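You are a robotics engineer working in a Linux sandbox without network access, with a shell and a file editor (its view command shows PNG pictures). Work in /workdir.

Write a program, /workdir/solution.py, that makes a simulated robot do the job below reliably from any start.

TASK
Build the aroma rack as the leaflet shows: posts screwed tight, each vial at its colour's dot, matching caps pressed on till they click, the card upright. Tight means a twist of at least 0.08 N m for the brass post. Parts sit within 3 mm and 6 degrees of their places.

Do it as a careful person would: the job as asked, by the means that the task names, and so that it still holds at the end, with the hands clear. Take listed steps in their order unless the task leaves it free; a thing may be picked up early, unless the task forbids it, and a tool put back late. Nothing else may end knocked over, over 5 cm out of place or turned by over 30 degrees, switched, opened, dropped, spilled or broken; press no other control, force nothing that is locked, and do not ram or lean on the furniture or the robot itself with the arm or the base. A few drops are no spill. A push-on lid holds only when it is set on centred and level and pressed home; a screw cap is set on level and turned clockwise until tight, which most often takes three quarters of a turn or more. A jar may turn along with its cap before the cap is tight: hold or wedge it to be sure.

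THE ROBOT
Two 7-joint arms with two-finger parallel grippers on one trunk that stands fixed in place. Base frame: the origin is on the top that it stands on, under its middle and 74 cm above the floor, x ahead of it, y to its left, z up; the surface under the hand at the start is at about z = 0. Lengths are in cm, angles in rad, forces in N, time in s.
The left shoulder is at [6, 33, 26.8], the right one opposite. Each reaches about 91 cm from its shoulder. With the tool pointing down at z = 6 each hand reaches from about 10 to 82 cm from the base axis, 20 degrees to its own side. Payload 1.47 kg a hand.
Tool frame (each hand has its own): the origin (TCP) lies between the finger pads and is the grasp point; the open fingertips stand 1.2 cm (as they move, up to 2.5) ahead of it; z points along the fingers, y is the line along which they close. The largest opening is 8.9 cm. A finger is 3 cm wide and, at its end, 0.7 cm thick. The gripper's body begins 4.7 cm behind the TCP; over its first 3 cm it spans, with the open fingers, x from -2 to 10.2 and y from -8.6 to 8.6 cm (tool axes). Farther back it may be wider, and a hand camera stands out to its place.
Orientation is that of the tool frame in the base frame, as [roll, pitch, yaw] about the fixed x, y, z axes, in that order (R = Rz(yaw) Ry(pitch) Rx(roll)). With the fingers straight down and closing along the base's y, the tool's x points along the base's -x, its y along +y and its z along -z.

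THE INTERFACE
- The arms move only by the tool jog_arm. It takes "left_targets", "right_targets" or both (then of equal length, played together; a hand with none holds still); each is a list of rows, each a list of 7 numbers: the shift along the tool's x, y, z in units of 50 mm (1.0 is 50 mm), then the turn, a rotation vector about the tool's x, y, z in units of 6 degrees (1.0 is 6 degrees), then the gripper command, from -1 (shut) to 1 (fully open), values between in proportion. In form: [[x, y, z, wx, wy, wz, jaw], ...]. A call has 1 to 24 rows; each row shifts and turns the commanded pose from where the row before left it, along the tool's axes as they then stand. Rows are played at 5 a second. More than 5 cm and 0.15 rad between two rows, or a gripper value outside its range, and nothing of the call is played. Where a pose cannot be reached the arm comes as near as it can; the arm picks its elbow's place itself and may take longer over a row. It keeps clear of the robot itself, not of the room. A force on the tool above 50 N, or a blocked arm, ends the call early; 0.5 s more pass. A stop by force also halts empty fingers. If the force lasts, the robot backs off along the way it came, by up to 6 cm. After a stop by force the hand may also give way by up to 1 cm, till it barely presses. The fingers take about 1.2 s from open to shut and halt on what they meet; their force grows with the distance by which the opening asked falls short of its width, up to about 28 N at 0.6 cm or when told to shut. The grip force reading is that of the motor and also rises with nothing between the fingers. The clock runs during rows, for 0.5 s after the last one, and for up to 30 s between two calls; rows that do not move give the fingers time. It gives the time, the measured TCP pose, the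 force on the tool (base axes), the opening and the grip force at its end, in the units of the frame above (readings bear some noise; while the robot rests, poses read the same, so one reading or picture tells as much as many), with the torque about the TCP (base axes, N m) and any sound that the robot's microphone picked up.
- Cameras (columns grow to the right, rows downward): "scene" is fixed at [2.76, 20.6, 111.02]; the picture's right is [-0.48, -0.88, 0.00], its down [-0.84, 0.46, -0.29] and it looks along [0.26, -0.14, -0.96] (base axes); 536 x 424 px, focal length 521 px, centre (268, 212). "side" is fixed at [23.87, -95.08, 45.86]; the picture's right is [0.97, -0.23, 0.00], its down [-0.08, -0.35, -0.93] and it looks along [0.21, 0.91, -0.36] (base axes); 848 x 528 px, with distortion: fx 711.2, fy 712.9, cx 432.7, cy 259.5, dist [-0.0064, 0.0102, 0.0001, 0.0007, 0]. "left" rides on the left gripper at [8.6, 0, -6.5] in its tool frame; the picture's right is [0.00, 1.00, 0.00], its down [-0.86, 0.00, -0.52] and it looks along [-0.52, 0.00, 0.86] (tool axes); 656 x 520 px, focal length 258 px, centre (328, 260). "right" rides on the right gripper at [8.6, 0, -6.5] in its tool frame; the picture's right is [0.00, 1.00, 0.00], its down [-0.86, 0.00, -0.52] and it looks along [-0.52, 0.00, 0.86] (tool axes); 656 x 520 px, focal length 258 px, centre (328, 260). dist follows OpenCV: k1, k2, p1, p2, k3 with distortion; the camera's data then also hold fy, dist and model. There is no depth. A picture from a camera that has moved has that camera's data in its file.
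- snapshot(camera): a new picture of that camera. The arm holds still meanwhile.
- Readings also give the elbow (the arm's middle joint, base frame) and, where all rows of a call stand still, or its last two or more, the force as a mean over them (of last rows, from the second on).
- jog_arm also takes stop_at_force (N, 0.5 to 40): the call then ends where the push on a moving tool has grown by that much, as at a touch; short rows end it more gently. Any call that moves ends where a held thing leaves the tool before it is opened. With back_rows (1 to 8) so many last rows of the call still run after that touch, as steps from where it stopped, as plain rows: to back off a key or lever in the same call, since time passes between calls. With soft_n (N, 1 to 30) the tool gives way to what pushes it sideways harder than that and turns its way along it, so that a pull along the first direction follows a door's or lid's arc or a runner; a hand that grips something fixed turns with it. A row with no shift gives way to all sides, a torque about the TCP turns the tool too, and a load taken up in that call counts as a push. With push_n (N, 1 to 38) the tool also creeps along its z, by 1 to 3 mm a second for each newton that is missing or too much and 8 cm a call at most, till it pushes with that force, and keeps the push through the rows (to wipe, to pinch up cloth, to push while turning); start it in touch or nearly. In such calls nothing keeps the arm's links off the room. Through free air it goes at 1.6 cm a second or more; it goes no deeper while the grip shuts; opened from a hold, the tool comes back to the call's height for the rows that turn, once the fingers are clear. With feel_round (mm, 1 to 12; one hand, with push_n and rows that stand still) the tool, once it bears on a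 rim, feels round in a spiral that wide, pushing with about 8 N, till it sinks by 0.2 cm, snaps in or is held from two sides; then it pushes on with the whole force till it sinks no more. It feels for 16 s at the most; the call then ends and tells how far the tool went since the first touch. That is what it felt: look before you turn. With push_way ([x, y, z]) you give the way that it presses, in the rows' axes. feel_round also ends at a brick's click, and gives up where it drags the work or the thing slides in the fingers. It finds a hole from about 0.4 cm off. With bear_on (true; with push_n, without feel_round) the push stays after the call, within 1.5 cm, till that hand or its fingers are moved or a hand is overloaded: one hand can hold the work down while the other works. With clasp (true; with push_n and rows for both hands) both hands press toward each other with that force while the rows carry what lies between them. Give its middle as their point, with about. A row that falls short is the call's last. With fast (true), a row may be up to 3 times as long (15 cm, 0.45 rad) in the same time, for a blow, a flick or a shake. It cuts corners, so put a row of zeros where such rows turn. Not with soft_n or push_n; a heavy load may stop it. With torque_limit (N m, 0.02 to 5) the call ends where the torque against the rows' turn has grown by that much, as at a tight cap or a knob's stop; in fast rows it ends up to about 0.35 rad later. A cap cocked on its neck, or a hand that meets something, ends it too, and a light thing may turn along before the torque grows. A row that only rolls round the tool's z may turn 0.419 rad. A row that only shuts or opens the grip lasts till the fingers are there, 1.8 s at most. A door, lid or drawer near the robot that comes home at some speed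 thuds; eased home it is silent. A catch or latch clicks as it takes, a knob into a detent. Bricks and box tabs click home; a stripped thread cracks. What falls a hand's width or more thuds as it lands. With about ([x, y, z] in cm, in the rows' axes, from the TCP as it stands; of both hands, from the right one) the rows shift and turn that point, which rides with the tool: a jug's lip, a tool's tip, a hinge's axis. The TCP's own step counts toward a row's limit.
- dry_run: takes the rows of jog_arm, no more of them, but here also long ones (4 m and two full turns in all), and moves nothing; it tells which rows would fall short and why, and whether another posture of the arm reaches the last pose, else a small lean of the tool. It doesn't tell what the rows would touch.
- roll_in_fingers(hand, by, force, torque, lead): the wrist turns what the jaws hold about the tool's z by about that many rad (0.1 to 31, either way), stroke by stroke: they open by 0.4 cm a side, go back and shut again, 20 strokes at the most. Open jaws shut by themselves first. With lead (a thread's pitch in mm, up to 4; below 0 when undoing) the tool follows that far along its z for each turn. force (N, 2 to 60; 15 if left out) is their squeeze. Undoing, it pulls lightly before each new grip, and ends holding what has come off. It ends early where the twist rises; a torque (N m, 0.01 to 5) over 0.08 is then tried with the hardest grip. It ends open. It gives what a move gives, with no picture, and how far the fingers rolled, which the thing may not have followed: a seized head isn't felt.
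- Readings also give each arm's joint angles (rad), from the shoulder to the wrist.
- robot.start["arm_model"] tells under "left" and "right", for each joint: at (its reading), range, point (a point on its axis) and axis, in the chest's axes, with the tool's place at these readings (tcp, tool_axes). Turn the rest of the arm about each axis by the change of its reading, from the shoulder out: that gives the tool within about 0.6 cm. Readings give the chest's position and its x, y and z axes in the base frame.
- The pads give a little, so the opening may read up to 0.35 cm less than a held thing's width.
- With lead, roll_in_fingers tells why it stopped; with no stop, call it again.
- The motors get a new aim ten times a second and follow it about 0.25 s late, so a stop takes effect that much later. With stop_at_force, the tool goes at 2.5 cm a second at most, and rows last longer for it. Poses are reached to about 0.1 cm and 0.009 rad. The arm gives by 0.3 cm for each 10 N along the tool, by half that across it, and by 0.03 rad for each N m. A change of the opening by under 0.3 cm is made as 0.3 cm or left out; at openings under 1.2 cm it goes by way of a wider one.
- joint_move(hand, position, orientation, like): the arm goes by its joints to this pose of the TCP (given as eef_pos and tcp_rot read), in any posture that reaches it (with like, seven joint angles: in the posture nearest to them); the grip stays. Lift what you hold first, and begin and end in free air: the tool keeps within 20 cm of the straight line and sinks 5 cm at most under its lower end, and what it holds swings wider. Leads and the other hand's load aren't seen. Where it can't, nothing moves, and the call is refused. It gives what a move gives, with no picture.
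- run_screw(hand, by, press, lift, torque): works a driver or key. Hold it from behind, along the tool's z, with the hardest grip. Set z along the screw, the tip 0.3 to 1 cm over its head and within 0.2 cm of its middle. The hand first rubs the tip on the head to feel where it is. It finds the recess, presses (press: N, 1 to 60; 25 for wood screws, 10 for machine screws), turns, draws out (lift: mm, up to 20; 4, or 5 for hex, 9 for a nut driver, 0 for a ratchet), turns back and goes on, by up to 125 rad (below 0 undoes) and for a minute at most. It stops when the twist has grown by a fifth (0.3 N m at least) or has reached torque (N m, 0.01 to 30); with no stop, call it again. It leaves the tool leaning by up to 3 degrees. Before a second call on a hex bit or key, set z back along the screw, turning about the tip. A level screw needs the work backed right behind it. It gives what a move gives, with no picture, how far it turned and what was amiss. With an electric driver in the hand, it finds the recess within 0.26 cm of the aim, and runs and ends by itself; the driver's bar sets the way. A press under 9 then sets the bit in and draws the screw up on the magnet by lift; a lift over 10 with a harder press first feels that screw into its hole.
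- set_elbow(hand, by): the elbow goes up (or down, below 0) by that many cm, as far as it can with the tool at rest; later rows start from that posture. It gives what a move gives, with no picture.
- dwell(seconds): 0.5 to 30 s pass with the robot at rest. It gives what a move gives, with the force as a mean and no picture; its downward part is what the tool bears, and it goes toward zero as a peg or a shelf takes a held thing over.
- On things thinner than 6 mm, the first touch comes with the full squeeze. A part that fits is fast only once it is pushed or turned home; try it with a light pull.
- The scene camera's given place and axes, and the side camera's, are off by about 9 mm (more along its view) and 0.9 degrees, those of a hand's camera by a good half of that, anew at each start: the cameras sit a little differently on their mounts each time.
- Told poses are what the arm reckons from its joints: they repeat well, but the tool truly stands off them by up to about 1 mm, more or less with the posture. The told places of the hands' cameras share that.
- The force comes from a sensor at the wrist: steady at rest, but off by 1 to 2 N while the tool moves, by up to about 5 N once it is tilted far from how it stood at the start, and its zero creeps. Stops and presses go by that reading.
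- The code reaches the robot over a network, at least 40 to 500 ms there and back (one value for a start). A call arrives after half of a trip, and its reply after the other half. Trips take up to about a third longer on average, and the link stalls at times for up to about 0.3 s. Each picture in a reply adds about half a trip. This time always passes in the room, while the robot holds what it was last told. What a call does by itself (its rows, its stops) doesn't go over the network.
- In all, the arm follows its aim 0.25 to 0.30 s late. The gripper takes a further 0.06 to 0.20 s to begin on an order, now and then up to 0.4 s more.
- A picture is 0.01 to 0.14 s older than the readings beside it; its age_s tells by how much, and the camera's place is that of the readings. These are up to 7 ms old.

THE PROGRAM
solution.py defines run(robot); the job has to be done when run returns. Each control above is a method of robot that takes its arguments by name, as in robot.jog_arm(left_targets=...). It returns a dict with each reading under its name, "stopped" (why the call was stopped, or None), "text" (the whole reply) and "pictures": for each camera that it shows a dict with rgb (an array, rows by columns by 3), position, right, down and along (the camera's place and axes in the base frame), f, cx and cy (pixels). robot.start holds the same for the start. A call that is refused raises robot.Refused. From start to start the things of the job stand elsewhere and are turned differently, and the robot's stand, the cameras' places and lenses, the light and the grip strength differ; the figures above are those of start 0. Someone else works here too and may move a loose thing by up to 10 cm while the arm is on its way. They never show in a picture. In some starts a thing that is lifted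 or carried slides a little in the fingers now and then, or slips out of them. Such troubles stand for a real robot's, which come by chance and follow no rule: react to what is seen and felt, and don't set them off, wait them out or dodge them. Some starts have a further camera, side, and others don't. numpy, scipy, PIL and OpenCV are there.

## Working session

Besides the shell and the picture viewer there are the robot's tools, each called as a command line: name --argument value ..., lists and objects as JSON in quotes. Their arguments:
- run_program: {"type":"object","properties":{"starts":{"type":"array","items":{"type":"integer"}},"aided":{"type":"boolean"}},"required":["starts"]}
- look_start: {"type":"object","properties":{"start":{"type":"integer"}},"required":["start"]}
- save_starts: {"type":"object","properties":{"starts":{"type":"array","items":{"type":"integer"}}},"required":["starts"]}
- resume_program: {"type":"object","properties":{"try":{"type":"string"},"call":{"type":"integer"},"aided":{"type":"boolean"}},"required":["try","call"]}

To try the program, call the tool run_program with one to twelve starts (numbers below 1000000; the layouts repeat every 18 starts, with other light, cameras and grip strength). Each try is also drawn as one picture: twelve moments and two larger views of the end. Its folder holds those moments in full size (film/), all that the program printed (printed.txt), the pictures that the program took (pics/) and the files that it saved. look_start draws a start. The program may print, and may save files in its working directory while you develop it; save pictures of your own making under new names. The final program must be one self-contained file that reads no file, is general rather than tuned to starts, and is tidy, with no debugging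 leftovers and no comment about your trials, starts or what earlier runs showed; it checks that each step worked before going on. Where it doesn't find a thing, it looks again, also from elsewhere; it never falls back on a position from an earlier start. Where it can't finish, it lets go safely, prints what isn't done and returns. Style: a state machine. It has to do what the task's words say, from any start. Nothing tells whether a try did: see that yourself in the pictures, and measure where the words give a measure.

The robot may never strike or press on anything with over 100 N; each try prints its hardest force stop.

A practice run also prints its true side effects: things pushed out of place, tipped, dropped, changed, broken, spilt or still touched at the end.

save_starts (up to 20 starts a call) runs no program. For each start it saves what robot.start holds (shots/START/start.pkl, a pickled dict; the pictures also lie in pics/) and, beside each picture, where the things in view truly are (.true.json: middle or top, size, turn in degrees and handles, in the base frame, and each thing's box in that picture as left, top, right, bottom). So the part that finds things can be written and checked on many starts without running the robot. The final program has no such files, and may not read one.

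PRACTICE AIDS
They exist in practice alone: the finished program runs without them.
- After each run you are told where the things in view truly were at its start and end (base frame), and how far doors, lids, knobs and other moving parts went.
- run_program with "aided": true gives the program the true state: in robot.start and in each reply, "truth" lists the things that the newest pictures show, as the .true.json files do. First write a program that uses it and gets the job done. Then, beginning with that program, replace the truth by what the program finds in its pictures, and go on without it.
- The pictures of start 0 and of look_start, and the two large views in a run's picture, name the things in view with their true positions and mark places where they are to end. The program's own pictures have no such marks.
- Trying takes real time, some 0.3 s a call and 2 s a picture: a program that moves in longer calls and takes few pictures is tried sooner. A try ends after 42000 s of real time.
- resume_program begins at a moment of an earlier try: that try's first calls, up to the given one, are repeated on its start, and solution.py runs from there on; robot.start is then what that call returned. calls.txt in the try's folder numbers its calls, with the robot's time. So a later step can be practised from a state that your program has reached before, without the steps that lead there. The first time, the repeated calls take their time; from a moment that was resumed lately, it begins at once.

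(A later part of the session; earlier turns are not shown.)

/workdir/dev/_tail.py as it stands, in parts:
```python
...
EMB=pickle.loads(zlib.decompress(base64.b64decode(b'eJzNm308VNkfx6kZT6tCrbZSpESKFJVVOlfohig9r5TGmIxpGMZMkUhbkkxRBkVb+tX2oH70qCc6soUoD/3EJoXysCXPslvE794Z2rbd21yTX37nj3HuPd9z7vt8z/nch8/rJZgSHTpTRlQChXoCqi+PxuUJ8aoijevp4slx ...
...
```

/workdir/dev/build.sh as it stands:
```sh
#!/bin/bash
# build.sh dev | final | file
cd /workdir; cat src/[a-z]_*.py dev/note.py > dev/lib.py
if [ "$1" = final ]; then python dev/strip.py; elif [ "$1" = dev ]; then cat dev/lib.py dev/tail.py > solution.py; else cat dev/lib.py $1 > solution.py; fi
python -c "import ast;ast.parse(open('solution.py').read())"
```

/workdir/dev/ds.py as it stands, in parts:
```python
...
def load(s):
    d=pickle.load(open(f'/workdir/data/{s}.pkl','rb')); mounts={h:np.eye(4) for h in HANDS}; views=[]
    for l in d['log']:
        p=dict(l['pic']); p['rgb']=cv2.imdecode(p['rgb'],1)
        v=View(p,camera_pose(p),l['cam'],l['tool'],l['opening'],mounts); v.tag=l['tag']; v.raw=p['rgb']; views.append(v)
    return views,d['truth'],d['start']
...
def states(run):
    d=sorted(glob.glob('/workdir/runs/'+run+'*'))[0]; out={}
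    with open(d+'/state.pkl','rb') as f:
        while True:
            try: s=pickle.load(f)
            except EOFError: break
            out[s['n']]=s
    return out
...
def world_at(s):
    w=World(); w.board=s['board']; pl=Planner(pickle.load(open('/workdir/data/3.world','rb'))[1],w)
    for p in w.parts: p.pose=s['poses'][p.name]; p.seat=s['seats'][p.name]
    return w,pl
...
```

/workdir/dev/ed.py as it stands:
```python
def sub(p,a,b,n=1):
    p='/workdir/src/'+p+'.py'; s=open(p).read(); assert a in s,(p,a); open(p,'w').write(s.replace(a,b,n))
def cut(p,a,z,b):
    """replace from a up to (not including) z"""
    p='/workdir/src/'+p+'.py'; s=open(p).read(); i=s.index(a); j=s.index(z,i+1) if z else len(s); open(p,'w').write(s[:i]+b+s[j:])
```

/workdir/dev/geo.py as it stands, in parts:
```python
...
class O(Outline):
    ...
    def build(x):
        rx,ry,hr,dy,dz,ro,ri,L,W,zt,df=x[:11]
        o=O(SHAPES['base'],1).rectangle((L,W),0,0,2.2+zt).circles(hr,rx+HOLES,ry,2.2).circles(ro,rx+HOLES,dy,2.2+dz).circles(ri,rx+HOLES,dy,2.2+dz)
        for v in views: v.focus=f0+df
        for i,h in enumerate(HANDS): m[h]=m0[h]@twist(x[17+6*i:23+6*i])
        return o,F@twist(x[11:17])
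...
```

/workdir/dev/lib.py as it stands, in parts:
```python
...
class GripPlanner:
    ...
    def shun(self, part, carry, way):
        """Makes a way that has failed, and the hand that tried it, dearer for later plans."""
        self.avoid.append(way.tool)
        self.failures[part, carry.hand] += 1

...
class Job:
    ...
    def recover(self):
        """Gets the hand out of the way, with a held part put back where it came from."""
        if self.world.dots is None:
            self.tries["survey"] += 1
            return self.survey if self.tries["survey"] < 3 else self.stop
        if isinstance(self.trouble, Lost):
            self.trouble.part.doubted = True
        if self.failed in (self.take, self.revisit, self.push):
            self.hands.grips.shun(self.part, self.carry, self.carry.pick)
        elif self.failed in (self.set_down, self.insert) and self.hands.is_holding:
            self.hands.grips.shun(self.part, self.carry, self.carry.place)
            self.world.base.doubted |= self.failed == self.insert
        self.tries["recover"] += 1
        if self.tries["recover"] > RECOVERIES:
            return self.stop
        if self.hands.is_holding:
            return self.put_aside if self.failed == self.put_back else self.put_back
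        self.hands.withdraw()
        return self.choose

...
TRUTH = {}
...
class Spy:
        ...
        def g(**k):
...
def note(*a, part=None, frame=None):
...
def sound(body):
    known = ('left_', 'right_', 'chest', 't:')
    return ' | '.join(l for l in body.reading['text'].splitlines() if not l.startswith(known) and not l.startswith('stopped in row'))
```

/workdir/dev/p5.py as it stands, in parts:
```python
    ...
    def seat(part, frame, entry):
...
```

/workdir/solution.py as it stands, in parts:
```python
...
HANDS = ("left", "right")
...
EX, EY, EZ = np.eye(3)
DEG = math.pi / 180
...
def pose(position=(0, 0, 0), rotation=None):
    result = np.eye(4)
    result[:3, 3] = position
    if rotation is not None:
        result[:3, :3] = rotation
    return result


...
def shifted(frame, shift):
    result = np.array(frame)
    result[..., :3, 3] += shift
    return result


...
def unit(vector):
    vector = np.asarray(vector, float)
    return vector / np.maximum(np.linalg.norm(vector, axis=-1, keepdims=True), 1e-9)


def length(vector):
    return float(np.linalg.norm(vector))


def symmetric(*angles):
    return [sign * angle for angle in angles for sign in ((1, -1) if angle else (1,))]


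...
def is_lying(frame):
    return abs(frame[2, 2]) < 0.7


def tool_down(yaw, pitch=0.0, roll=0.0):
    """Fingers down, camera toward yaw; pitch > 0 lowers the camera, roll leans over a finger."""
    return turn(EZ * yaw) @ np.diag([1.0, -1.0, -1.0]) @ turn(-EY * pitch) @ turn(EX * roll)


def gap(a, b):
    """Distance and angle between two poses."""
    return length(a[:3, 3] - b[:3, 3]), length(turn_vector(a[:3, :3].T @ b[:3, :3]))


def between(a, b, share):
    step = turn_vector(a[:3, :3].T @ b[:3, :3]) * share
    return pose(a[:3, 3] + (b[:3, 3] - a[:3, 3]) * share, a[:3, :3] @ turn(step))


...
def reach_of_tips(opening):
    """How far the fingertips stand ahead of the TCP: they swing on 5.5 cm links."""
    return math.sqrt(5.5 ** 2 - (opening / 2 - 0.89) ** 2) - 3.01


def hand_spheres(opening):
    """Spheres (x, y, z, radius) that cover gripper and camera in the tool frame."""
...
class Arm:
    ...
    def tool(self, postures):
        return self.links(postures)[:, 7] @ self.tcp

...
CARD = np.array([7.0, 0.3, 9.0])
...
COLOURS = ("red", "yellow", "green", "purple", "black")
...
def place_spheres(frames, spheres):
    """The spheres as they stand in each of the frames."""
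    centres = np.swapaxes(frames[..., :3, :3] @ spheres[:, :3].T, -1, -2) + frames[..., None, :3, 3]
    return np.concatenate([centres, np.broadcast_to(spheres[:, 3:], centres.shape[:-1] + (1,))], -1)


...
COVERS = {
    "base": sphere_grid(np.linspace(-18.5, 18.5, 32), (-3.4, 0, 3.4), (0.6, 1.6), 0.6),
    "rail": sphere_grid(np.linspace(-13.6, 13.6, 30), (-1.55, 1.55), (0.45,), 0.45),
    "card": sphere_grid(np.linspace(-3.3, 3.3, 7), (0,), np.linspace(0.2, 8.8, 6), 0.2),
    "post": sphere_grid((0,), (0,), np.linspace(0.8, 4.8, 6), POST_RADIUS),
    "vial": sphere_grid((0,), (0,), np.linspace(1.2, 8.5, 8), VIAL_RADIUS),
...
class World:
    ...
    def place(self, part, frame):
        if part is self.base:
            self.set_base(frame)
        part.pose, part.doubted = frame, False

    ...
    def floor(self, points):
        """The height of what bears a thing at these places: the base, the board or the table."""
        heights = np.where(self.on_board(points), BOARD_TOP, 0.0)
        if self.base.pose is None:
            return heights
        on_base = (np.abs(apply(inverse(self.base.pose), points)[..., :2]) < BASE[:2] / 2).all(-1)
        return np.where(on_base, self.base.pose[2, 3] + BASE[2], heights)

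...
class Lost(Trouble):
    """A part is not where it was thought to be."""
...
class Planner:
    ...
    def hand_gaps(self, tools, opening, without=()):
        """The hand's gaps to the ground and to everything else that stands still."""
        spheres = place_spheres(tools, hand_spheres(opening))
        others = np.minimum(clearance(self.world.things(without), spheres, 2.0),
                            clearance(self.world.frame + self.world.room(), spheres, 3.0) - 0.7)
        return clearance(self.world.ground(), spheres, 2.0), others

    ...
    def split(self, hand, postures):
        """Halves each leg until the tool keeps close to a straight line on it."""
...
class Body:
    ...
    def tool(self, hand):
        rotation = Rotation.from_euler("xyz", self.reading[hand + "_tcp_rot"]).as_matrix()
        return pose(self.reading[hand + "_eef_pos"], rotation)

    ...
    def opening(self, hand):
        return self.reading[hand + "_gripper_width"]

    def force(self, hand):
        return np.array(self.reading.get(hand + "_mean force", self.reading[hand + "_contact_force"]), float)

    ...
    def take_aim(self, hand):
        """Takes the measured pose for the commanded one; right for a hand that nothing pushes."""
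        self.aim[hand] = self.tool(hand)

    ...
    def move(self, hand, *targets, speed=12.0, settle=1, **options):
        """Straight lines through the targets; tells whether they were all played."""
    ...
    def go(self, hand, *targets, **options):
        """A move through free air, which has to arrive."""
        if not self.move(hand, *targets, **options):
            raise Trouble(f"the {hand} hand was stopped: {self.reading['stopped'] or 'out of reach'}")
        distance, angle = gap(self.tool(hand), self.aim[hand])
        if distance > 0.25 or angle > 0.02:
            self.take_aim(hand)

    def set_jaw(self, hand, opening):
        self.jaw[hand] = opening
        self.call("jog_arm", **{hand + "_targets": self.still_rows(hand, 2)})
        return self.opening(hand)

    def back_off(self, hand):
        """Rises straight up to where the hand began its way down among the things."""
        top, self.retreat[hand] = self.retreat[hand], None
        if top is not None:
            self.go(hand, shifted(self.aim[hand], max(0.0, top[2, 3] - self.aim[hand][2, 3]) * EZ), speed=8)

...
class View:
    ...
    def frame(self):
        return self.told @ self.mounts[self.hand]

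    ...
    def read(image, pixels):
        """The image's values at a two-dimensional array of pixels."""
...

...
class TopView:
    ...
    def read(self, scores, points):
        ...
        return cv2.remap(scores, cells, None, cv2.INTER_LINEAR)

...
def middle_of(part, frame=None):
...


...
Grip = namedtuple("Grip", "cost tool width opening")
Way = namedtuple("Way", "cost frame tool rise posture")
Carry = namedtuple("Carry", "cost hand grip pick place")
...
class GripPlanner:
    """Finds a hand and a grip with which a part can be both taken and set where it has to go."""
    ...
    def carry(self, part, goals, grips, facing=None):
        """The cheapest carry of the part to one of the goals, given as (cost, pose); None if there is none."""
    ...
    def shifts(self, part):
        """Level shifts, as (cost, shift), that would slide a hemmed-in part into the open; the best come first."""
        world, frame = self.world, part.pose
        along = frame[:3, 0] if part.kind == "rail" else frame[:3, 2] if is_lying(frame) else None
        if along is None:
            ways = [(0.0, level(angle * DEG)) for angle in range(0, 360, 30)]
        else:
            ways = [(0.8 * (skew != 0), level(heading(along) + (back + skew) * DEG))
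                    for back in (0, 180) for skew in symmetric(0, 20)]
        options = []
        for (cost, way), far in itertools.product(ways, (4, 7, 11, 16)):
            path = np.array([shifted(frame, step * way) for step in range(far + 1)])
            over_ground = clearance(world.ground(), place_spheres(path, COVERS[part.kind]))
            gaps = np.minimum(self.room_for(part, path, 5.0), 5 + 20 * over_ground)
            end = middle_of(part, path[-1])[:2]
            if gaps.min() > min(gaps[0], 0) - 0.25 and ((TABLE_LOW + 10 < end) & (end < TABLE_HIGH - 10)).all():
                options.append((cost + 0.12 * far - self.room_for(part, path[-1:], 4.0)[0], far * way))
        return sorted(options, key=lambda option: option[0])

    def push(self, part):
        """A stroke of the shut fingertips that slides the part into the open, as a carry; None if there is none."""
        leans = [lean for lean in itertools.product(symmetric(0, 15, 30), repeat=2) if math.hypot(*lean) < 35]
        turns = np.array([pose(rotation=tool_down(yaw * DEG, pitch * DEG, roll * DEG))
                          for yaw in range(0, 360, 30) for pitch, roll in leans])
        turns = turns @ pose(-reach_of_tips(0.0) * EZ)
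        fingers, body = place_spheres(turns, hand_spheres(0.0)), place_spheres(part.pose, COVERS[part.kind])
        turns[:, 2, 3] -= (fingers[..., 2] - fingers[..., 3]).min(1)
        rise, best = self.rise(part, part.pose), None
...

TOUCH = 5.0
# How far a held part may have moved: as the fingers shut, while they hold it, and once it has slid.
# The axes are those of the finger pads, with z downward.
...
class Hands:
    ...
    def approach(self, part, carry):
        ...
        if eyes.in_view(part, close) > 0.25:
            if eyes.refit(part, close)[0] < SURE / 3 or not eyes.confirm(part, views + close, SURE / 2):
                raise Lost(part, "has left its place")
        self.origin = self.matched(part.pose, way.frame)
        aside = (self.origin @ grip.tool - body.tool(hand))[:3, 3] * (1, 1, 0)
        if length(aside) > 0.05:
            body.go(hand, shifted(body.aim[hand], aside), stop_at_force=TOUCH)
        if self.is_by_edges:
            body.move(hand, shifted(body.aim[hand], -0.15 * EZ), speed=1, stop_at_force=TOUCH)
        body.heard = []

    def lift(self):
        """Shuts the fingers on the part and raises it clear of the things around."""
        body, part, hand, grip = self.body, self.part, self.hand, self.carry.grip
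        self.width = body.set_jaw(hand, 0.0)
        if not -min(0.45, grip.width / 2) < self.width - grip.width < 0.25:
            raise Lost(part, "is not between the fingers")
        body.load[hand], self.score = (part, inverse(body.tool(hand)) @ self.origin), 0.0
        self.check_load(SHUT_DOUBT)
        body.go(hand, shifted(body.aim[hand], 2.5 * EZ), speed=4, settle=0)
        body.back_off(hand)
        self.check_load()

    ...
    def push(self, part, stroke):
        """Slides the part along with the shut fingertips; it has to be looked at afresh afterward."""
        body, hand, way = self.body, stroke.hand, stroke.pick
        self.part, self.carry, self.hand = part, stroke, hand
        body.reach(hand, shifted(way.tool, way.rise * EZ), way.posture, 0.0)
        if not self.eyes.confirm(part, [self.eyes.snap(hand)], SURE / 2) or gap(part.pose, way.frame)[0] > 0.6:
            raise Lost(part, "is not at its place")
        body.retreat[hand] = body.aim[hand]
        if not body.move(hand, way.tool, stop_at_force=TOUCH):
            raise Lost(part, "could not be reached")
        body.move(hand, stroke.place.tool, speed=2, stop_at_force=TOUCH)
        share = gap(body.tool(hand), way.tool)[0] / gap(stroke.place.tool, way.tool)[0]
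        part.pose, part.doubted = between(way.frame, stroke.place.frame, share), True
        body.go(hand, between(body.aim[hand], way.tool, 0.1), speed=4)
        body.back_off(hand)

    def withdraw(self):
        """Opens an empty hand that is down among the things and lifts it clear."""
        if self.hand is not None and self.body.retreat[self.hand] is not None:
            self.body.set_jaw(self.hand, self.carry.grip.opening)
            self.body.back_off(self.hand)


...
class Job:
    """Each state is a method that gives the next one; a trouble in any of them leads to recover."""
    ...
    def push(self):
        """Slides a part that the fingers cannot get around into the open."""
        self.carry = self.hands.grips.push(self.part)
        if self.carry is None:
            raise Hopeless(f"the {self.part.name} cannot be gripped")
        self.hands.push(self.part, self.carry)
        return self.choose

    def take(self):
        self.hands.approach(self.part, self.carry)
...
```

```bash
cd /workdir; cp -r src data/src_047; cd dev; PYTHONPATH=. python - <<'E'
from ed import *
sub('i_grip','''        along = frame[:3, 0] if part.kind == "rail" else frame[:3, 2] if is_lying(frame) else None
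        if along is None:
''','''        along = frame[:3, 0] if part.kind == "rail" else frame[:3, 2] if is_lying(frame) else None
        if along is None or part.kind == "card":
''')
cut('i_grip','    def push(self, part):',None,'''    def stroke(self, part, shift, turns):
        """Tool poses, turned as given, from which the shut fingertips shift the part, and how far they have to go.

        The card is too thin to be pushed by its edge, so it is drawn along by its face.
        """
        way, fingers = unit(shift), place_spheres(turns, hand_spheres(0.0))
        if part.kind == "card":
            normal = part.pose[:3, 1] * np.sign(part.pose[2, 1])
            tips = middle_of(part) + 2.0 * (way - (way @ normal) * normal) + (CARD[1] / 2 + 0.25) * normal
            ends = fingers[:, hand_spheres(0.0)[:, 2] > 1.0]
            lifts = -(ends[..., :3] @ normal - ends[..., 3]).min(1) / max(normal[2], 0.3)
            return shifted(turns, tips + np.outer(lifts, EZ)), shift
        body = place_spheres(part.pose, COVERS[part.kind])
        *rear, radius = body[np.argmin(body[:, :3] @ way - body[:, 3])]
        tips = rear - (radius + 2.3) * way
        tips[2] = max(rear[2] - radius, self.world.floor(tips + np.outer((-1.5, 0, 1.5), way)).max()) + 0.28
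        return shifted(turns, tips - np.outer((fingers[..., 2] - fingers[..., 3]).min(1), EZ)), shift + 1.5 * way

    def push(self, part):
        """A stroke of the shut fingertips that slides the part into the open, as a carry; None if there is none."""
        leans = [lean for lean in itertools.product(symmetric(0, 15, 30), repeat=2) if math.hypot(*lean) < 35]
        turns = np.array([pose(rotation=tool_down(yaw * DEG, pitch * DEG, roll * DEG))
                          for yaw in range(0, 360, 30) for pitch, roll in leans])
        turns = turns @ pose(-reach_of_tips(0.0) * EZ)
        rise, best = self.rise(part, part.pose), None
        for cost, shift in self.shifts(part)[:12]:
            if best is not None and best.cost < cost + 1:
                break
            starts, stroke = self.stroke(part, shift, turns)
            costs = cost + 4 * (1 + starts[:, 2, 2]) + np.abs(starts[:, :3, 0] @ unit(shift))
            for failed in self.avoid:
                costs += 1.5 * (np.linalg.norm(starts[:, :3, 3] - failed[:3, 3], axis=1) < 1.5)
            steps = [(height * EZ, ()) for height in (0, 1.5, 3, 5, 7)]
            steps += [(share * stroke + height * EZ, [part]) for share in np.linspace(1, 0.1, 10) for height in (0, 4)]
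            for step, without in steps:
                todo = np.flatnonzero(costs < np.inf)
                if len(todo):
                    gaps = np.min(self.planner.hand_gaps(shifted(starts[todo], step), 0.0, without), 0)
                    costs[todo[gaps < 0.15]] = np.inf
            todo = np.argsort(costs)[:min(60, np.isfinite(costs).sum())]
            lines = np.stack([shifted(starts[todo], step)
                              for step in (rise * EZ, 0, stroke / 2, stroke, stroke + rise * EZ)], 1)
            for hand in HANDS if len(todo) else ():
                postures, strain = self.planner.postures(hand, lines, 0.0)
                strain += costs[todo] + 0.5 * self.failures[part, hand]
                index = np.argmin(strain)
                if strain[index] < (np.inf if best is None else best.cost):
                    ways = [Way(0.0, shifted(part.pose, moved), lines[index, row], rise, postures[index])
                            for moved, row in ((0, 1), (shift, 3))]
                    best = Carry(strain[index], hand, Grip(0.0, None, 0.0, 0.0), *ways)
        return best
''')
cut('j_hands','        if not body.move(hand, way.tool, stop_at_force=TOUCH):\n            raise Lost(part, "could not be reached")\n        body.move(hand, stroke.place.tool','    def withdraw','''        if not body.move(hand, way.tool, stop_at_force=TOUCH) and gap(body.tool(hand), way.tool)[0] > 0.25:
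            raise Lost(part, "could not be reached")
        shift = (stroke.place.tool - way.tool)[:3, 3]
        if part.kind == "card":
            pressing = dict(push_n=DRAG, push_way=(-way.tool[2, :3]).tolist())
            body.move(hand, body.aim[hand], settle=5, **pressing)
            body.move(hand, shifted(body.aim[hand], shift), speed=1.5, **pressing)
            body.take_aim(hand)
        else:
            body.move(hand, stroke.place.tool, speed=2, stop_at_force=TOUCH)
        share = (body.tool(hand) - way.tool)[:3, 3] @ shift / (shift @ shift)
        note("pushed", share, (body.tool(hand) - way.tool)[:3, 3], body.force(hand), sound(body))
        part.pose, part.doubted = between(way.frame, stroke.place.frame, share), True
        body.go(hand, shifted(body.aim[hand], 0.5 * EZ if part.kind == "card" else -0.1 * share * shift), speed=4)
        body.back_off(hand)

''')
sub('j_hands','TOUCH = 5.0\n','TOUCH, DRAG = 5.0, 4.0\n')
sub('j_hands','''            body.move(hand, shifted(body.aim[hand], -0.15 * EZ), speed=1, stop_at_force=TOUCH)
''','''            room = np.min(body.planner.hand_gaps(body.aim[hand][None], grip.width, [part]))
            body.move(hand, shifted(body.aim[hand], -np.clip(room, 0.15, 0.7) * EZ), speed=1, stop_at_force=TOUCH)
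''')
sub('j_hands','''        self.width = body.set_jaw(hand, 0.0)
''','''        self.width = body.set_jaw(hand, grip.width - 1.1 if grip.width > WIDE_GRIP else 0.0)
''')
sub('j_hands','''TOUCH, DRAG = 5.0, 4.0
''','''TOUCH, DRAG = 5.0, 4.0
# Fingers that shut from wider than this swing forward so far that they would ram the ground if they missed.
WIDE_GRIP = 5.0
''')
sub('z_job','''        self.hands.push(self.part, self.carry)
        return self.choose
''','''        self.hands.push(self.part, self.carry)
        self.hands.grips.avoid.append(self.carry.pick.tool)
        return self.choose
''')
E
cat > mkres2.py <<'E'
# mkres2.py TAIL RUN:P... : builds solution.py with the states at those snapshot numbers embedded (P=card: before the card step)
from ds import *
import base64,re,subprocess,zlib
start=pickle.load(open('/workdir/data/3.world','rb'))[1]; emb={'start':{k:start[k] for k in ('arm_model','chest position')},'states':[]}
for a in sys.argv[2:]:
    run,p=a.split(':'); S=states(run); tfc={s['hand']:s['tfc'] for s in S.values()}
    if p=='card': p=re.search(r'p(\d+)\] PLAN card',open(f'/workdir/runs/{run}/log.txt').read()).group(1)
    p=int(p); st,nxt=S[p],S[p+1]
    emb['states'].append(dict(mounts=st['mounts'],tfc=tfc,board=nxt['board'],poses=nxt['poses'],seats=nxt['seats'],q=st['q']))
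    print(run,'call',[int(l.split()[0]) for l in open(f'/workdir/runs/{run}/calls.txt') if 'snapshot' in l][p-1])
head='''
def restore(robot):
    r = robot.dwell(seconds=0.5)
    st = min(EMB['states'], key=lambda s: sum(length(s['q'][h] - r[h + '_joint angles']) for h in HANDS))
    start = dict(r); start.update(EMB['start']); start['pictures'] = {h: robot.snapshot(camera=h)['pictures'][h] for h in HANDS}
    spy = Spy(robot); spy.start = start
    job = Job(spy); TRUTH['eyes'] = job.eyes; w = job.world
    job.eyes.mounts.update(st['mounts']); job.eyes.tool_from_camera = st['tfc']; w.board = st['board']
    for p in w.parts:
        p.pose, p.seat = st['poses'][p.name], st['seats'][p.name]; p.done = p.seat is not None or p is w.base
    w.dots = list(COLOURS)
    if all(v.seat is not None for v in w.vials): w.dots = [v.colour for v in sorted(w.vials, key=lambda v: v.seat[0, 3])]
    for h in HANDS: job.body.jaw[h] = job.body.opening(h)
    job.survey = job.choose
    return job
'''
open('/workdir/dev/_tail.py','w').write("\nimport base64,zlib\nEMB=pickle.loads(zlib.decompress(base64.b64decode(%r)))\n"%base64.b64encode(zlib.compress(pickle.dumps(emb)))+head+open(sys.argv[1]).read())
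subprocess.run(['/workdir/dev/build.sh','dev/_tail.py'])
E
cat > p14.py <<'E'

def run(robot):
    job = restore(robot)
    job.run(); note('END')
E
./build.sh dev; cat > t71.py <<'E'
from ds import *
S=states('047_start469'); w,pl=world_at(S[173]); g=GripPlanner(pl)
t=time.time(); print([(round(c,2),s) for c,s in g.shifts(w.card)[:8]]); c=g.push(w.card); print(time.time()-t, c.hand, c.cost, c.pick.tool, (c.place.tool-c.pick.tool)[:3,3])
E
python t71.py; python mkres2.py p14.py 047_start469:172
```

```text
[(np.float64(0.39), array([-4.,  0.,  0.])), (np.float64(0.43), array([4., 0., 0.])), (np.float64(0.76), array([-7.,  0.,  0.])), (np.float64(1.41), array([-11.,   0.,   0.])), (np.float64(2.01), array([-16.,   0.,   0.]))]
0.6633448600769043 left 0.6645771212033523 [[ -0.    -1.     0.    34.52]
 [ -1.     0.     0.   -21.34]
 [  0.     0.    -1.     4.89]
 [  0.     0.     0.     1.  ]] [-4.  0.  0.]
047_start469 call 614
```

```bash
cd /workdir/dev; PYTHONPATH=. python - <<'E'
from ed import *
sub('z_job','self.hands.grips.avoid.append(self.carry.pick.tool)','self.hands.grips.shun(self.part, self.carry, self.carry.pick)')
E
python mkres2.py p14.py 047_start469:172
```

```text
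047_start469 call 614
```

resume_program --try "047_start469" --call 614 --aided true

```text
start 469: the program ran to its end; ended at 2669 s after 841 calls; force stops 0; side effects: none; picture: runs/048_start469/film.png
truly, at the start (base frame, cm): aroma rack base middle [15.1, 0.4, 2.6], turned 98.0 degrees; holed rail middle [44.7, 11.6, 1.4], turned -44.0 degrees; cherry vial middle [27.1, 26.4, 5.8], turned -91.0 degrees; lemon vial middle [24.1, 33.4, 5.8], turned -91.0 degrees; mint vial middle [34.1, 26.3, 5.8], turned -91.0 degrees; violet vial middle [17.1, 33.5, 5.8], turned -91.0 degrees; pepper vial middle [31.1, 33.3, 5.8], turned -91.0 degrees; key card middle [38.5, -26.8, 5.4], turned -91.0 degrees; brass post middle [9.7, 24.0, 0.8], turned 116.0 degrees; brass post middle [9.1, -21.3, 0.8], turned -86.0 degrees; red vial cap middle [22.9, -32.0, 1.8], turned 49.0 degrees; yellow vial cap middle [26.6, -23.6, 1.8], turned -91.0 degrees; green vial cap middle [30.5, -30.7, 1.8], turned -91.0 degrees; purple vial cap middle [33.1, -23.7, 1.8], turned -91.0 degrees; black vial cap middle [17.6, -35.0, 1.8], turned 111.0 degrees; beige work board middle [29.3, 1.3, 1.6], turned -91.0 degrees
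truly, at the end (base frame, cm): aroma rack base middle [28.2, 1.2, 2.6], turned 99.0 degrees; holed rail middle [28.6, -2.7, 7.8], turned -81.0 degrees; cherry vial middle [25.0, -12.6, 3.9], turned -77.0 degrees; lemon vial middle [24.4, -9.1, 3.9], turned -103.0 degrees; mint vial middle [34.1, 26.3, 5.8], turned -101.0 degrees; violet vial middle [32.9, 2.0, 4.1], turned -74.0 degrees; pepper vial middle [17.1, 21.9, 2.1], turned -60.0 degrees; key card middle [25.8, 15.3, 7.6], turned 99.0 degrees; brass post middle [30.4, -15.2, 5.9], turned -154.0 degrees; brass post middle [26.7, 9.7, 5.9], turned -86.0 degrees; red vial cap middle [20.6, -13.5, 2.4], turned -136.0 degrees; yellow vial cap middle [20.0, -10.2, 2.4], turned -119.0 degrees; green vial cap middle [37.7, 14.8, 1.8], turned 117.0 degrees; purple vial cap middle [37.3, 2.1, 2.4], turned -80.0 degrees; black vial cap middle [13.0, 19.6, 2.2], turned -61.0 degrees
Not done (the green cap could not be fitted): green cap, purple cap, black cap.
```

```bash
cd /workdir; cp data/final_047.py solution.py; sed -e 's/right joints allow.*//; s/left joints allow.*//; s/  */ /g' runs/048_start469/log.txt | cut -c1-200 | head -70
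```

```text
[0 0s p0] PUSH card left 0.66 [-4. 0. 0.] 
[4 1238s p1] confirm card 0.05 [ 0.05 0.06 -0. ] | err [ 13.38 -23.17 -1.13] tilt 76 est 89.7
[4 1238s p1] TROUBLE push the card is not at its place 
[11 1247s p3] confirm card 0.05 [-0.01 -0.12 0.02] | err [ 13.31 -23.26 -1.07] tilt 76 est 89.3
[38 1289s p12] PLAN card [[-0.71 -0.71 0. ] [42.6 20.33 1.05]] right 6.62 1.00 5.34 13.44 
[43 1309s p13] confirm card 0.84 [0. 0.03 0.01] | err [-0.01 -0.01 0.08] tilt 76 est 75.8
[46 1318s p14] confirm card 0.82 [-0.01 0.02 0.01] | err [-0.02 0.01 0.07] tilt 76 est 76.0
[49 1322s p14] grip 7.00 27.70 [-0.05 -0.15 0.86] 
[50 1322s p15] in hand 0.79 [-0.03 -0.03 0.02] [ 0.09 -0.17 -0.08] 7.00 | err [-0.01 -0.02 0.12] tilt 76 est 75.9 true in hand [-1.83 -0.04 2.9 ]
[53 1326s p16] in hand 0.32 [-0.04 -0. -0.06] [ 0. -0. -0.] 7.00 | err [-0.09 0.06 0.41] tilt 80 est 75.8 true in hand [-1.66 -0.02 3.11]
[54 1326s p16] REFUSED right from [ 1.19 -0.58 0.07 2.89 -0.88 0.48 -2.11] like [0.95 1.15 0. 0.61 0.06 1.72 0.17] at [41.28 19. 9.24] other [ 1.58 0.19 -1.66 0.69 -0.02 1.71 0.01] 7.00 
[58 1332s p17] in hand 0.46 [-0.01 -0. -0.03] [0. 0.07 0. ] 7.00 | err [-0.03 -0.03 0.66] tilt 97 est 90.2 true in hand [-1.64 0.06 3.28]
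[60 1337s p17] lowered (0.0, 0.0) [0. 0.06 1.09] [0.3 0. 0.7] 
[61 1337s p18] in hand 0.73 [0.03 0. 0.1 ] [ 0.01 -0.24 0.01] 7.00 | err [-0.02 -0.03 0.15] tilt 90 est 90.0 true in hand [-1.79 0.06 2.91]
[62 1338s p18] TROUBLE set_down the card does not go down to its place 
[64 1340s p18] REFUSED right from [0.94 1.17 0.03 0.57 0.03 1.74 0.17] like [ 1.22 -0.59 0.04 2.89 -0.89 0.49 -2.1 ] at [20.96 -0.42 17.83] other [ 1.58 0.19 -1.66 0.69 -0.02 1.71 0.01] 7.00 
[68 1346s p19] in hand 0.82 [-0. -0. -0.] [0.04 0.01 0.01] 7.00 | err [0.01 0.04 0.06] tilt 76 est 75.8 true in hand [-1.82 -0.03 2.82]
[70 1356s p19] lowered (0.0, 0.0) [-0.06 0.03 0.03] [ 0.3 -0.4 0.1] 
[73 1360s p20] confirm card 0.83 [-0.01 -0.01 0.03] | err [-0.04 0.01 0.1 ] tilt 76 est 76.1
[73 1360s p20] PLAN card [[ 0.71 0.71 0. ] [36.28 13.97 1.05]] left 4.71 1.00 2.88 13.39 
[79 1371s p21] confirm card 0.93 [ 0.02 -0.11 0.01] | err [-0.01 -0.1 0.11] tilt 76 est 76.1
[82 1380s p22] confirm card 0.83 [-0.03 0.05 -0.04] | err [-0.02 -0.06 0.03] tilt 76 est 76.5
[84 1382s p22] grip 7.00 27.80 [ 0.78 -0.07 1.31] 
[85 1382s p23] in hand 0.67 [-0.05 -0.02 -0. ] [ 0.01 -0.12 0. ] 7.00 | err [ 0.01 -0.07 0.03] tilt 76 est 76.5 true in hand [-3.55 0.02 1.03]
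[88 1386s p24] in hand 0.69 [ 0. -0. -0.02] [ 0. -0.05 0.01] 7.00 | err [-0.02 -0.08 0.02] tilt 76 est 76.4 true in hand [-3.59 -0.03 0.98]
[92 1391s p25] in hand 0.69 [ 0. -0. -0.01] [-0.01 0.05 0.02] 7.00 | err [ 0.04 -0.06 0.03] tilt 90 est 90.4 true in hand [-3.54 0.07 1.02]
[94 1396s p25] lowered (0.0, 0.0) [ 0.1 -0.03 0.91] [0.6 0.2 0.9] 
[95 1396s p26] in hand 0.68 [ 0. -0. -0.01] [ 0. -0.04 -0. ] 7.00 | err [ 0.03 -0.1 0.08] tilt 90 est 89.9 true in hand [-3.56 0.08 1.02]
[96 1397s p26] TROUBLE set_down the card does not go down to its place 
[101 1403s p27] in hand 0.70 [ 0. -0. -0.01] [ 0.01 -0.02 0.02] 7.00 | err [0. 0.01 0.09] tilt 76 est 76.4 true in hand [-3.49 -0.01 1.04]
[103 1411s p27] lowered (0.0, 0.0) [-0.01 0.01 0.02] [-0.3 -0.1 0.5] 
[106 1415s p28] confirm card 0.93 [-0.02 -0.07 0.02] | err [-0.07 -0.12 0.08] tilt 76 est 76.1
[106 1415s p28] PLAN card [[-0.71 -0.71 0. ] [42.67 20.34 1.05]] right 4.52 1.00 2.72 13.41 
[112 1427s p29] confirm card 0.92 [0.08 0.11 0.02] | err [-0.02 0. 0.11] tilt 76 est 75.9
[115 1435s p30] confirm card 0.84 [-0.01 0.03 -0.06] | err [-0.03 0.03 0.04] tilt 76 est 76.1
[117 1438s p30] grip 7.00 28.30 [ 0.86 -0.37 0.72] 
[118 1438s p31] in hand 0.73 [-0.03 -0.02 -0. ] [-0.04 -0.2 -0.05] 7.00 | err [0.01 0.02 0.07] tilt 76 est 76.0 true in hand [-3.45 -0.01 1.06]
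[121 1442s p32] in hand 0.77 [ 0. -0. -0.02] [-0.01 0.11 0.05] 7.00 | err [0.05 0.01 0.04] tilt 76 est 76.1 true in hand [-3.45 0. 1.01]
[125 1448s p33] in hand 0.74 [-0. 0. 0.] [-0.02 0.01 0. ] 7.00 | err [-0.07 -0.03 0.11] tilt 90 est 89.9 true in hand [-3.43 0.07 1.09]
[127 1453s p33] lowered (0.0, 0.0) [0.08 0.03 1. ] [ 0.6 -0.1 0.5] 
[128 1453s p34] in hand 0.75 [-0.01 0. 0.02] [-0.01 0.22 -0.03] 7.00 | err [ 0.03 -0.05 0.04] tilt 90 est 90.1 true in hand [-3.46 0.01 1.05]
[129 1454s p34] TROUBLE set_down the card does not go down to its place 
[134 1462s p35] in hand 0.73 [ 0. -0. -0.03] [-0.01 0.1 0.05] 7.00 | err [0.02 0.11 0.05] tilt 77 est 76.6 true in hand [-3.39 -0.06 1.07]
[136 1470s p35] lowered (0.0, 0.0) [0. 0.06 0. ] [ 0.1 -0.4 0.4] 
[139 1474s p36] confirm card 0.93 [ 0.01 -0.03 0.02] | err [-0.01 -0.01 0.08] tilt 76 est 75.8
[139 1474s p36] PLAN card [[-0.71 0.71 0. ] [42.69 13.98 1.05]] left 7.58 1.00 5.30 13.43 
[145 1485s p37] confirm card 0.84 [-0.08 -0.05 0.02] | err [-0.06 -0.08 0.1 ] tilt 76 est 75.9
[148 1493s p38] confirm card 0.84 [ 0.02 0.03 -0.01] | err [-0.04 -0.03 0.06] tilt 76 est 76.2
[150 1496s p38] grip 7.00 28.50 [ 1.31 -0.93 0.04] 
[151 1496s p39] in hand 0.82 [ 0. 0.01 -0. ] [ 0.06 -0.01 0.18] 7.00 | err [-0.03 0. 0.07] tilt 76 est 76.2 true in hand [-1.83 -0. 2.9 ]
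[154 1500s p40] in hand 0.83 [ 0. 0. -0.] [0.01 0.07 0.02] 7.00 | err [-0.01 0.04 0.09] tilt 76 est 76.3 true in hand [-1.76 -0.03 2.93]
[158 1505s p41] in hand 0.70 [0.01 0. 0.02] [-0.02 -0.03 0. ] 7.00 | err [-0.05 -0.1 0.01] tilt 90 est 90.3 true in hand [-1.85 -0.12 2.9 ]
[160 1509s p41] lowered (0.0, 0.0) [ 0.1 -0.02 1.04] [ 0.3 0.7 -0.1] 
[161 1509s p42] in hand 0.78 [0. 0. 0.01] [-0. -0.15 0.01] 7.00 | err [-0.04 -0.09 0.05] tilt 90 est 90.1 true in hand [-1.83 -0.06 2.94]
[162 1510s p42] TROUBLE set_down the card does not go down to its place 
[167 1516s p43] in hand 0.29 [0.08 0. 0.11] [-0.01 0.05 0.01] 7.00 | err [-0.11 0.01 0.18] tilt 81 est 75.9 true in hand [-1.72 -0.09 3.18]
[169 1525s p43] lowered (0.0, 0.0) [-0.02 -0.03 -0.15] [ 1.6 -0.6 0.1] 
[172 1529s p44] confirm card 0.84 [-0.04 -0.06 0.02] | err [ 0.02 -0.09 0.08] tilt 76 est 76.3
[172 1529s p44] PLAN card [[ 1. 0. 0. ] [35. 17.16 1.05]] right 5.16 1.00 2.85 13.39 
[178 1542s p45] confirm card 0.92 [0.06 0.05 0.02] | err [ 0.05 -0.03 0.12] tilt 76 est 76.0
[181 1550s p46] confirm card 0.84 [-0.01 0.04 -0.08] | err [0.05 0.01 0.03] tilt 76 est 76.1
[184 1554s p46] grip 7.00 27.80 [ 0.5 -0.2 1.12] 
[185 1554s p47] in hand 0.70 [-0.04 0.06 -0. ] [-0.1 -0.22 -0.14] 7.00 | err [0.05 0.05 0.03] tilt 76 est 76.0 true in hand [-3.38 -0.05 1.05]
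[188 1558s p48] in hand 0.76 [ 0.01 0. -0.03] [-0.02 0.14 0.03] 7.00 | err [0.04 0.09 0.09] tilt 76 est 76.1 true in hand [-3.35 -0.07 1.11]
[192 1562s p49] in hand 0.74 [ 0. 0. -0.01] [-0.01 0.15 -0.02] 7.00 | err [0.05 0.02 0.03] tilt 91 est 90.4 true in hand [-3.4 -0.08 1.02]
[194 1566s p49] lowered (0.0, 0.0) [0.02 0.02 0.48] [ 0.1 -0.6 0.9] 
[197 1570s p50] confirm card 0.48 [0.15 0.04 0. ] | err [ 0.15 0.19 -0.85] tilt 80 est 90.0
[197 1570s p50] PLAN card seat right 2.92 0.00 0.72 6.00 
[200 1576s p51] confirm card 0.33 [-0.27 0.17 0. ] | err [-0.12 0.24 -0.85] tilt 80 est 90.0
[200 1576s p51] TROUBLE take the card is not at its place 
```

```bash
cd /workdir; sed -e 's/right joints allow.*//; s/left joints allow.*//; s/  */ /g' runs/048_start469/log.txt | tail -n +71 | grep -v "in hand" | cut -c1-170 | head -90
```

```text
[206 1585s p53] confirm card 0.35 [-0.14 -0.02 0. ] | err [ 0.01 0.07 -0.85] tilt 80 est 90.0
[206 1585s p53] PLAN card seat right 3.10 0.00 0.40 6.00 
[209 1599s p54] confirm card 0.85 [ 0.04 -0. 0.05] | err [-0.02 0.05 0.04] tilt 80 est 80.2
[212 1606s p55] confirm card 0.83 [-0.02 0. -0.01] | err [-0.04 0.04 0.03] tilt 80 est 80.3
[214 1610s p55] grip 7.00 27.90 [0.57 0.73 1.6 ] 
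[221 1619s p58] confirm base 0.52 [0.09 0.02 0. ] | err [ 0.13 0.02 -0.53] tilt 0 est 0.3
[222 1627s p58] gauged -0.05 
[225 1630s p59] confirm base 0.33 [-0.03 -0.01 0. ] | err [ 0.1 0.02 -0.53] tilt 0 est 0.3
[227 1634s p59] lowered (0.0, 0.0) [0.07 0.03 0.98] [ 0.7 -0.2 0. ] 
[231 1639s p60] lowered (0.1, 0.0) [-0.05 -0.01 -0.01] [ 0.7 -0.3 1.1] 
[234 1643s p61] confirm base 0.55 [0.01 0.02 0. ] | err [ 0.11 0.04 -0.53] tilt 0 est 0.3
[234 1643s p61] seated card 0.33 | err [-0.33 0.01 0.08] tilt 5 est 0.3
[234 1643s p61] lean -4.78 | err [ 0.04 -0.01 0.07] tilt 5 est 5.1
[234 1643s p61] TROUBLE verify the card leans in its slot 
[240 1653s p63] confirm card 0.26 [ 0.15 -0.19 -0. ] | err [-0.17 -0.2 0.08] tilt 5 est 0.3
[240 1653s p63] REVISIT card 
[245 1667s p64] confirm card 0.67 [ 0.04 -0.08 0.01] | err [-0.01 -0.08 0.06] tilt 5 est 5.2
[248 1677s p65] confirm card 0.74 [-0.06 -0.01 -0. ] | err [-0.04 -0.08 0.06] tilt 5 est 5.6
[253 1682s p66] lean 4.85 | err [-0.01 -0.1 0.06] tilt 5 est 5.2
[254 1684s p66] guided 0.44 
[258 1688s p67] lean 4.84 | err [-0.01 -0.1 0.06] tilt 5 est 5.2
[260 1690s p67] guided 0.28 
[264 1694s p68] lean 4.85 | err [-0.01 -0.1 0.06] tilt 5 est 5.2
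[266 1697s p68] guided 0.40 
[270 1701s p69] lean -5.22 | err [ 0.05 -0.14 0.06] tilt 5 est 4.9
[272 1704s p69] guided 0.36 
[276 1708s p70] lean -5.25 | err [ 0.05 -0.12 0.06] tilt 5 est 4.9
[278 1711s p70] guided 0.36 
[282 1715s p71] lean 0.99 | err [0. 0.07 0.08] tilt 1 est 1.3
[284 1718s p72] confirm base 0.49 [0.02 0.04 0. ] | err [ 0.02 -0.04 -0.53] tilt 0 est 0.3
[284 1718s p72] seated card 0.77 | err [-0.1 0.03 0.08] tilt 1 est 0.3
[290 1727s p74] confirm base 0.55 [-0.04 0.02 0. ] | err [-0.01 -0.02 -0.53] tilt 0 est 0.3
[290 1727s p74] seated rail 0.27 | err [-12.39 -11.62 6.42] tilt 0 est 0.3
[290 1727s p74] seated red cap 0.79 | err [-0.07 -0.02 0.06] tilt 0 est 0.3
[290 1727s p74] seated yellow cap 0.78 | err [-0.02 -0.07 0.07] tilt 0 est 0.3
[290 1727s p74] seated green cap 0.01 | err [-6.66 -0.72 9.47] tilt 90 est 0.3
[290 1727s p74] seated purple cap 0.01 | err [-9.71 -0.17 8.38] tilt 101 est 0.3
[290 1727s p74] seated black cap 0.06 | err [ 14.24 -13.72 9.48] tilt 90 est 0.3
[290 1727s p74] seated card 0.85 | err [-0.09 0.06 0.08] tilt 1 est 0.3
[290 1727s p74] TROUBLE inspect the rail is no longer in its seat 
[297 1739s p76] doubt green cap 0.00 | err [-6.66 -0.72 9.47] tilt 90 est 0.3
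[297 1739s p76] doubt purple cap 0.00 | err [-9.71 -0.17 8.38] tilt 101 est 0.3
[297 1739s p76] doubt black cap 0.03 | err [ 14.24 -13.72 9.48] tilt 90 est 0.3
[297 1739s p76] confirm rail 0.18 [-0.04 -0.19 0. ] | err [-12.43 -11.81 6.42] tilt 0 est 0.3
[303 1752s p78] doubt purple cap 0.00 | err [-9.71 -0.17 8.38] tilt 101 est 0.3
[303 1752s p78] doubt black cap 0.03 | err [ 14.24 -13.72 9.48] tilt 90 est 0.3
[303 1752s p78] confirm green cap 0.00 [-0.16 0.12 0. ] | err [-6.82 -0.6 9.47] tilt 90 est 0.3
[303 1752s p78] detect green cap 0.66 [36.08 -2.21 2.35] | err [-0.05 -0.14 0.13] tilt 90 est 91.3
[309 1764s p80] doubt black cap 0.08 | err [ 14.24 -13.72 9.48] tilt 90 est 0.3
[309 1764s p80] confirm purple cap 0.00 [ 0.07 0.07 -0. ] | err [-9.64 -0.09 8.38] tilt 101 est 0.3
[309 1764s p80] detect purple cap 0.54 [37.57 2.92 2.37] | err [ 0.05 0.3 -0.9 ] tilt 101 est 87.8
[315 1774s p82] confirm black cap 0.02 [0.25 0.05 0. ] | err [ 14.49 -13.67 9.48] tilt 90 est 0.3
[315 1774s p82] detect black cap 0.70 [13.64 20.16 2.01] | err [-0.17 0.1 -0.19] tilt 90 est 90.4
[315 1774s p82] PLAN rail seat right 0.57 0.00 0.27 14.07 
[320 1788s p83] doubt purple cap 0.14 | err [ 0.05 0.3 -0.9 ] tilt 101 est 87.8
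[320 1788s p83] confirm rail 0.87 [-0. 0.05 0. ] | err [ 0.03 -0.04 -0.05] tilt 0 est 0.0
[323 1798s p84] confirm rail 0.72 [-0.01 -0.03 0.01] | err [ 0.02 -0.07 -0.04] tilt 0 est 0.0
[325 1803s p84] grip 4.00 27.40 [0.41 0.22 0.13] 
[338 1822s p89] lowered (0.0, 0.0) [-0.03 0.06 -0.01] [0.6 0. 0.2] 
[341 1826s p90] confirm base 0.75 [0.04 0.02 0. ] | err [ 0.07 0.03 -0.53] tilt 0 est 0.3
[341 1826s p90] seated rail 0.91 | err [ 0.11 -0.06 0.02] tilt 0 est 0.3
[348 1837s p92] confirm purple cap 0.27 [0.02 0.01 0. ] | err [ 0.42 0.09 -0.2 ] tilt 110 est 92.4
[348 1837s p92] detect purple cap 0.59 [38.1 2.11 2.3 ] | err [ 0.01 -0.01 0.17] tilt 110 est 73.1
[355 1852s p94] confirm green cap 0.78 [ 0.01 0. -0.02] | err [ 0.01 -0.04 0.11] tilt 90 est 88.4
[355 1852s p94] PLAN green cap [[ 0. 1. 0. ] [37.57 14.26 2.23]] left 3.46 0.90 2.29 13.02 
[360 1865s p95] confirm green cap 0.83 [-0.07 -0.1 -0. ] | err [-0.06 -0.13 0.11] tilt 90 est 88.3
[363 1875s p96] confirm green cap 0.79 [0.01 0.01 0.02] | err [-0.05 -0.12 0.12] tilt 90 est 88.9
[365 1878s p96] grip 2.64 27.50 [ 0.69 -0.17 -0.11] 
[374 1891s p99] lowered (0.0, 0.0) [ 0.03 -0.03 0.09] [0.6 0.1 0.4] 
[377 1894s p100] confirm green cap 0.80 [-0.09 -0.07 -0.01] | err [-0.02 -0.08 0.03] tilt 90 est 89.5
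[383 1902s p102] confirm green cap 0.84 [ 0. -0. -0.01] | err [ 0.01 -0.11 0.13] tilt 90 est 89.0
[383 1902s p102] PLAN green cap [[ 0. 0. 1. ] [37.48 15.2 0.9 ]] right 1.39 0.65 0.30 6.00 
[388 1914s p103] confirm green cap 0.89 [0.02 0.08 0. ] | err [ 0.03 -0.03 0.13] tilt 90 est 89.1
[391 1921s p104] confirm green cap 0.83 [-0.01 0.04 0.04] | err [0.03 0.01 0.16] tilt 90 est 89.2
[392 1923s p104] grip 2.64 27.40 [0.62 0.34 0.02] 
[401 1936s p107] lowered (0.0, 0.0) [ 0.04 -0.03 0.07] [ 0.5 -0.3 1. ] 
[404 1939s p108] confirm green cap 0.79 [-0.03 -0.06 -0. ] | err [-0.05 -0.06 0.02] tilt 0 est 0.1
[404 1939s p108] PLAN green cap seat right 0.80 0.00 0.27 6.00 
[408 1947s p109] confirm green cap 0.86 [0. 0.06 0. ] | err [-0.05 -0. 0.03] tilt 0 est 0.1
[411 1952s p110] confirm green cap 0.73 [-0.03 -0. 0. ] | err [-0.08 -0.01 0.03] tilt 0 est 0.2
[412 1954s p110] grip 2.68 28.40 [ 0.66 0.14 -0.11] 
[419 1961s p113] confirm base 0.73 [0.03 0.13 0. ] | err [ 0.06 0.09 -0.52] tilt 0 est 0.3
[419 1961s p113] vial top 0.00 [0.07 0.14 0. ] | err [ -5.44 -28.86 1.23] tilt 0 est 0.3
[421 1964s p114] confirm base 0.72 [-0. -0.03 0. ] | err [ 0.06 0.07 -0.52] tilt 0 est 0.4
[421 1964s p114] vial top 0.00 [0.07 0.17 0. ] | err [ -5.44 -28.85 1.24] tilt 0 est 0.3
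[423 1970s p114] TROUBLE insert the green cap finds nothing to rest on 
[429 1979s p115] TROUBLE put_back the green cap finds nothing to rest on 
[439 1992s p117] confirm base 0.77 [ 0. 0. -0.01] | err [ 0.06 0.07 -0.53] tilt 0 est 0.3
[446 2004s p119] confirm green cap 0.36 [ 0.16 -0.16 0. ] | err [ 0.12 -0.13 -0.83] tilt 0 est 0.3
[446 2004s p119] detect green cap 0.82 [37.43 15.21 0.94] | err [0.03 0.01 0.06] tilt 0 est 0.2
```

```bash
cd /workdir/dev; python - <<'E'
from ds import *
S=states('048_start469')
seen={}
for n in (1,2,3,4,5,6):
    for t in S[n]['truth']: seen.setdefault(t['name'],(n,t['centre'],t['tilt']))
for k,v in seen.items(): print(k,v)
E
cd ..; sed -e 's/right joints allow.*//; s/left joints allow.*//; s/  */ /g' runs/048_start469/log.txt | awk -F'[][ ]' '$2>=408 && $2<=440' | cut -c1-190; grep -h "vial top" runs/04[247]_*/log.txt | awk '{print $6}' | sort -n | head -5 | tr '\n' ' '; grep -h "vial top" runs/04[247]_*/log.txt | wc -l;  grep -h " seated " runs/047_*/log.txt | sed 's/.*seated //; s/|.*//' | awk '{k=$(NF-1); if(!(k in m)||$NF<m[k])m[k]=$NF} END{for(k in m)print k,m[k]}'
```

```text
aroma rack base (1, [28.2, 1.2, 2.6], 0)
holed rail (1, [40.9, 8.9, 1.4], 0)
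cherry vial (1, [29.9, -11.5, 7.0], 0)
lemon vial (1, [29.2, -7.1, 7.0], 0)
mint vial (1, [34.1, 26.3, 5.8], 0)
violet vial (1, [33.0, 1.7, 4.1], 101)
pepper vial (1, [17.1, 21.9, 2.1], 90)
key card (1, [23.2, 1.8, 2.9], 76)
brass post (1, [30.4, -15.2, 5.9], 0)
red vial cap (1, [29.9, -11.5, 11.6], 0)
yellow vial cap (1, [29.2, -7.1, 11.6], 0)
green vial cap (1, [35.2, -2.1, 2.2], 90)
purple vial cap (1, [37.6, 1.8, 3.3], 101)
black vial cap (1, [13.0, 19.6, 2.2], 90)
beige work board (1, [29.3, 1.3, 1.6], 0)
aroma rack leaflet (3, [58.1, -37.8, 13.3], 0)
[408 1947s p109] confirm green cap 0.86 [0. 0.06 0. ] | err [-0.05 -0. 0.03] tilt 0 est 0.1
[411 1952s p110] confirm green cap 0.73 [-0.03 -0. 0. ] | err [-0.08 -0.01 0.03] tilt 0 est 0.2
[412 1954s p110] grip 2.68 28.40 [ 0.66 0.14 -0.11] 
[413 1954s p111] in hand 0.68 [-0.03 0.01 -0. ] [ 0. -0.11 -0. ] 2.68 | err [-0.06 0.04 0.06] tilt 0 est 0.2 true in hand [0.08 0.08 1.8 ]
[416 1957s p112] in hand 0.71 [-0. -0. -0.02] [ 0. -0.12 -0. ] 2.68 | err [-0.06 0.05 0.1 ] tilt 0 est 0.3 true in hand [0.07 0.09 1.82]
[419 1961s p113] in hand 0.40 [0.04 0. 1.31] [-0. 0.7 -0. ] 2.64 | err [-0.02 -0.05 -1.73] tilt 1 est 0.6 true in hand [0.04 0.02 1.3 ]
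[419 1961s p113] confirm base 0.73 [0.03 0.13 0. ] | err [ 0.06 0.09 -0.52] tilt 0 est 0.3
[419 1961s p113] vial top 0.00 [0.07 0.14 0. ] | err [ -5.44 -28.86 1.23] tilt 0 est 0.3
[421 1964s p114] in hand 0.34 [0. 0. 0.] [ 0. 0. -0.] 2.64 | err [ 0.05 -0.04 -1.69] tilt 1 est 0.3 true in hand [ 0. -0.03 1.35]
[421 1964s p114] confirm base 0.72 [-0. -0.03 0. ] | err [ 0.06 0.07 -0.52] tilt 0 est 0.4
[421 1964s p114] vial top 0.00 [0.07 0.17 0. ] | err [ -5.44 -28.85 1.24] tilt 0 est 0.3
[423 1970s p114] TROUBLE insert the green cap finds nothing to rest on 
[427 1975s p115] in hand 0.17 [ 0. 0. -0.11] [-0. 0.02 0. ] 2.64 | err [ 0.03 0.03 -1.8 ] tilt 0 est 0.5 true in hand [0.02 0.04 1.11]
[429 1979s p115] TROUBLE put_back the green cap finds nothing to rest on 
[439 1992s p117] confirm base 0.77 [ 0. 0. -0.01] | err [ 0.06 0.07 -0.53] tilt 0 est 0.3
0.47 0.52 0.54 0.57 0.57 330
cap 0.51
rail 0.63
card 0.43
vial 0.71
1 0.71
2 0.69
```

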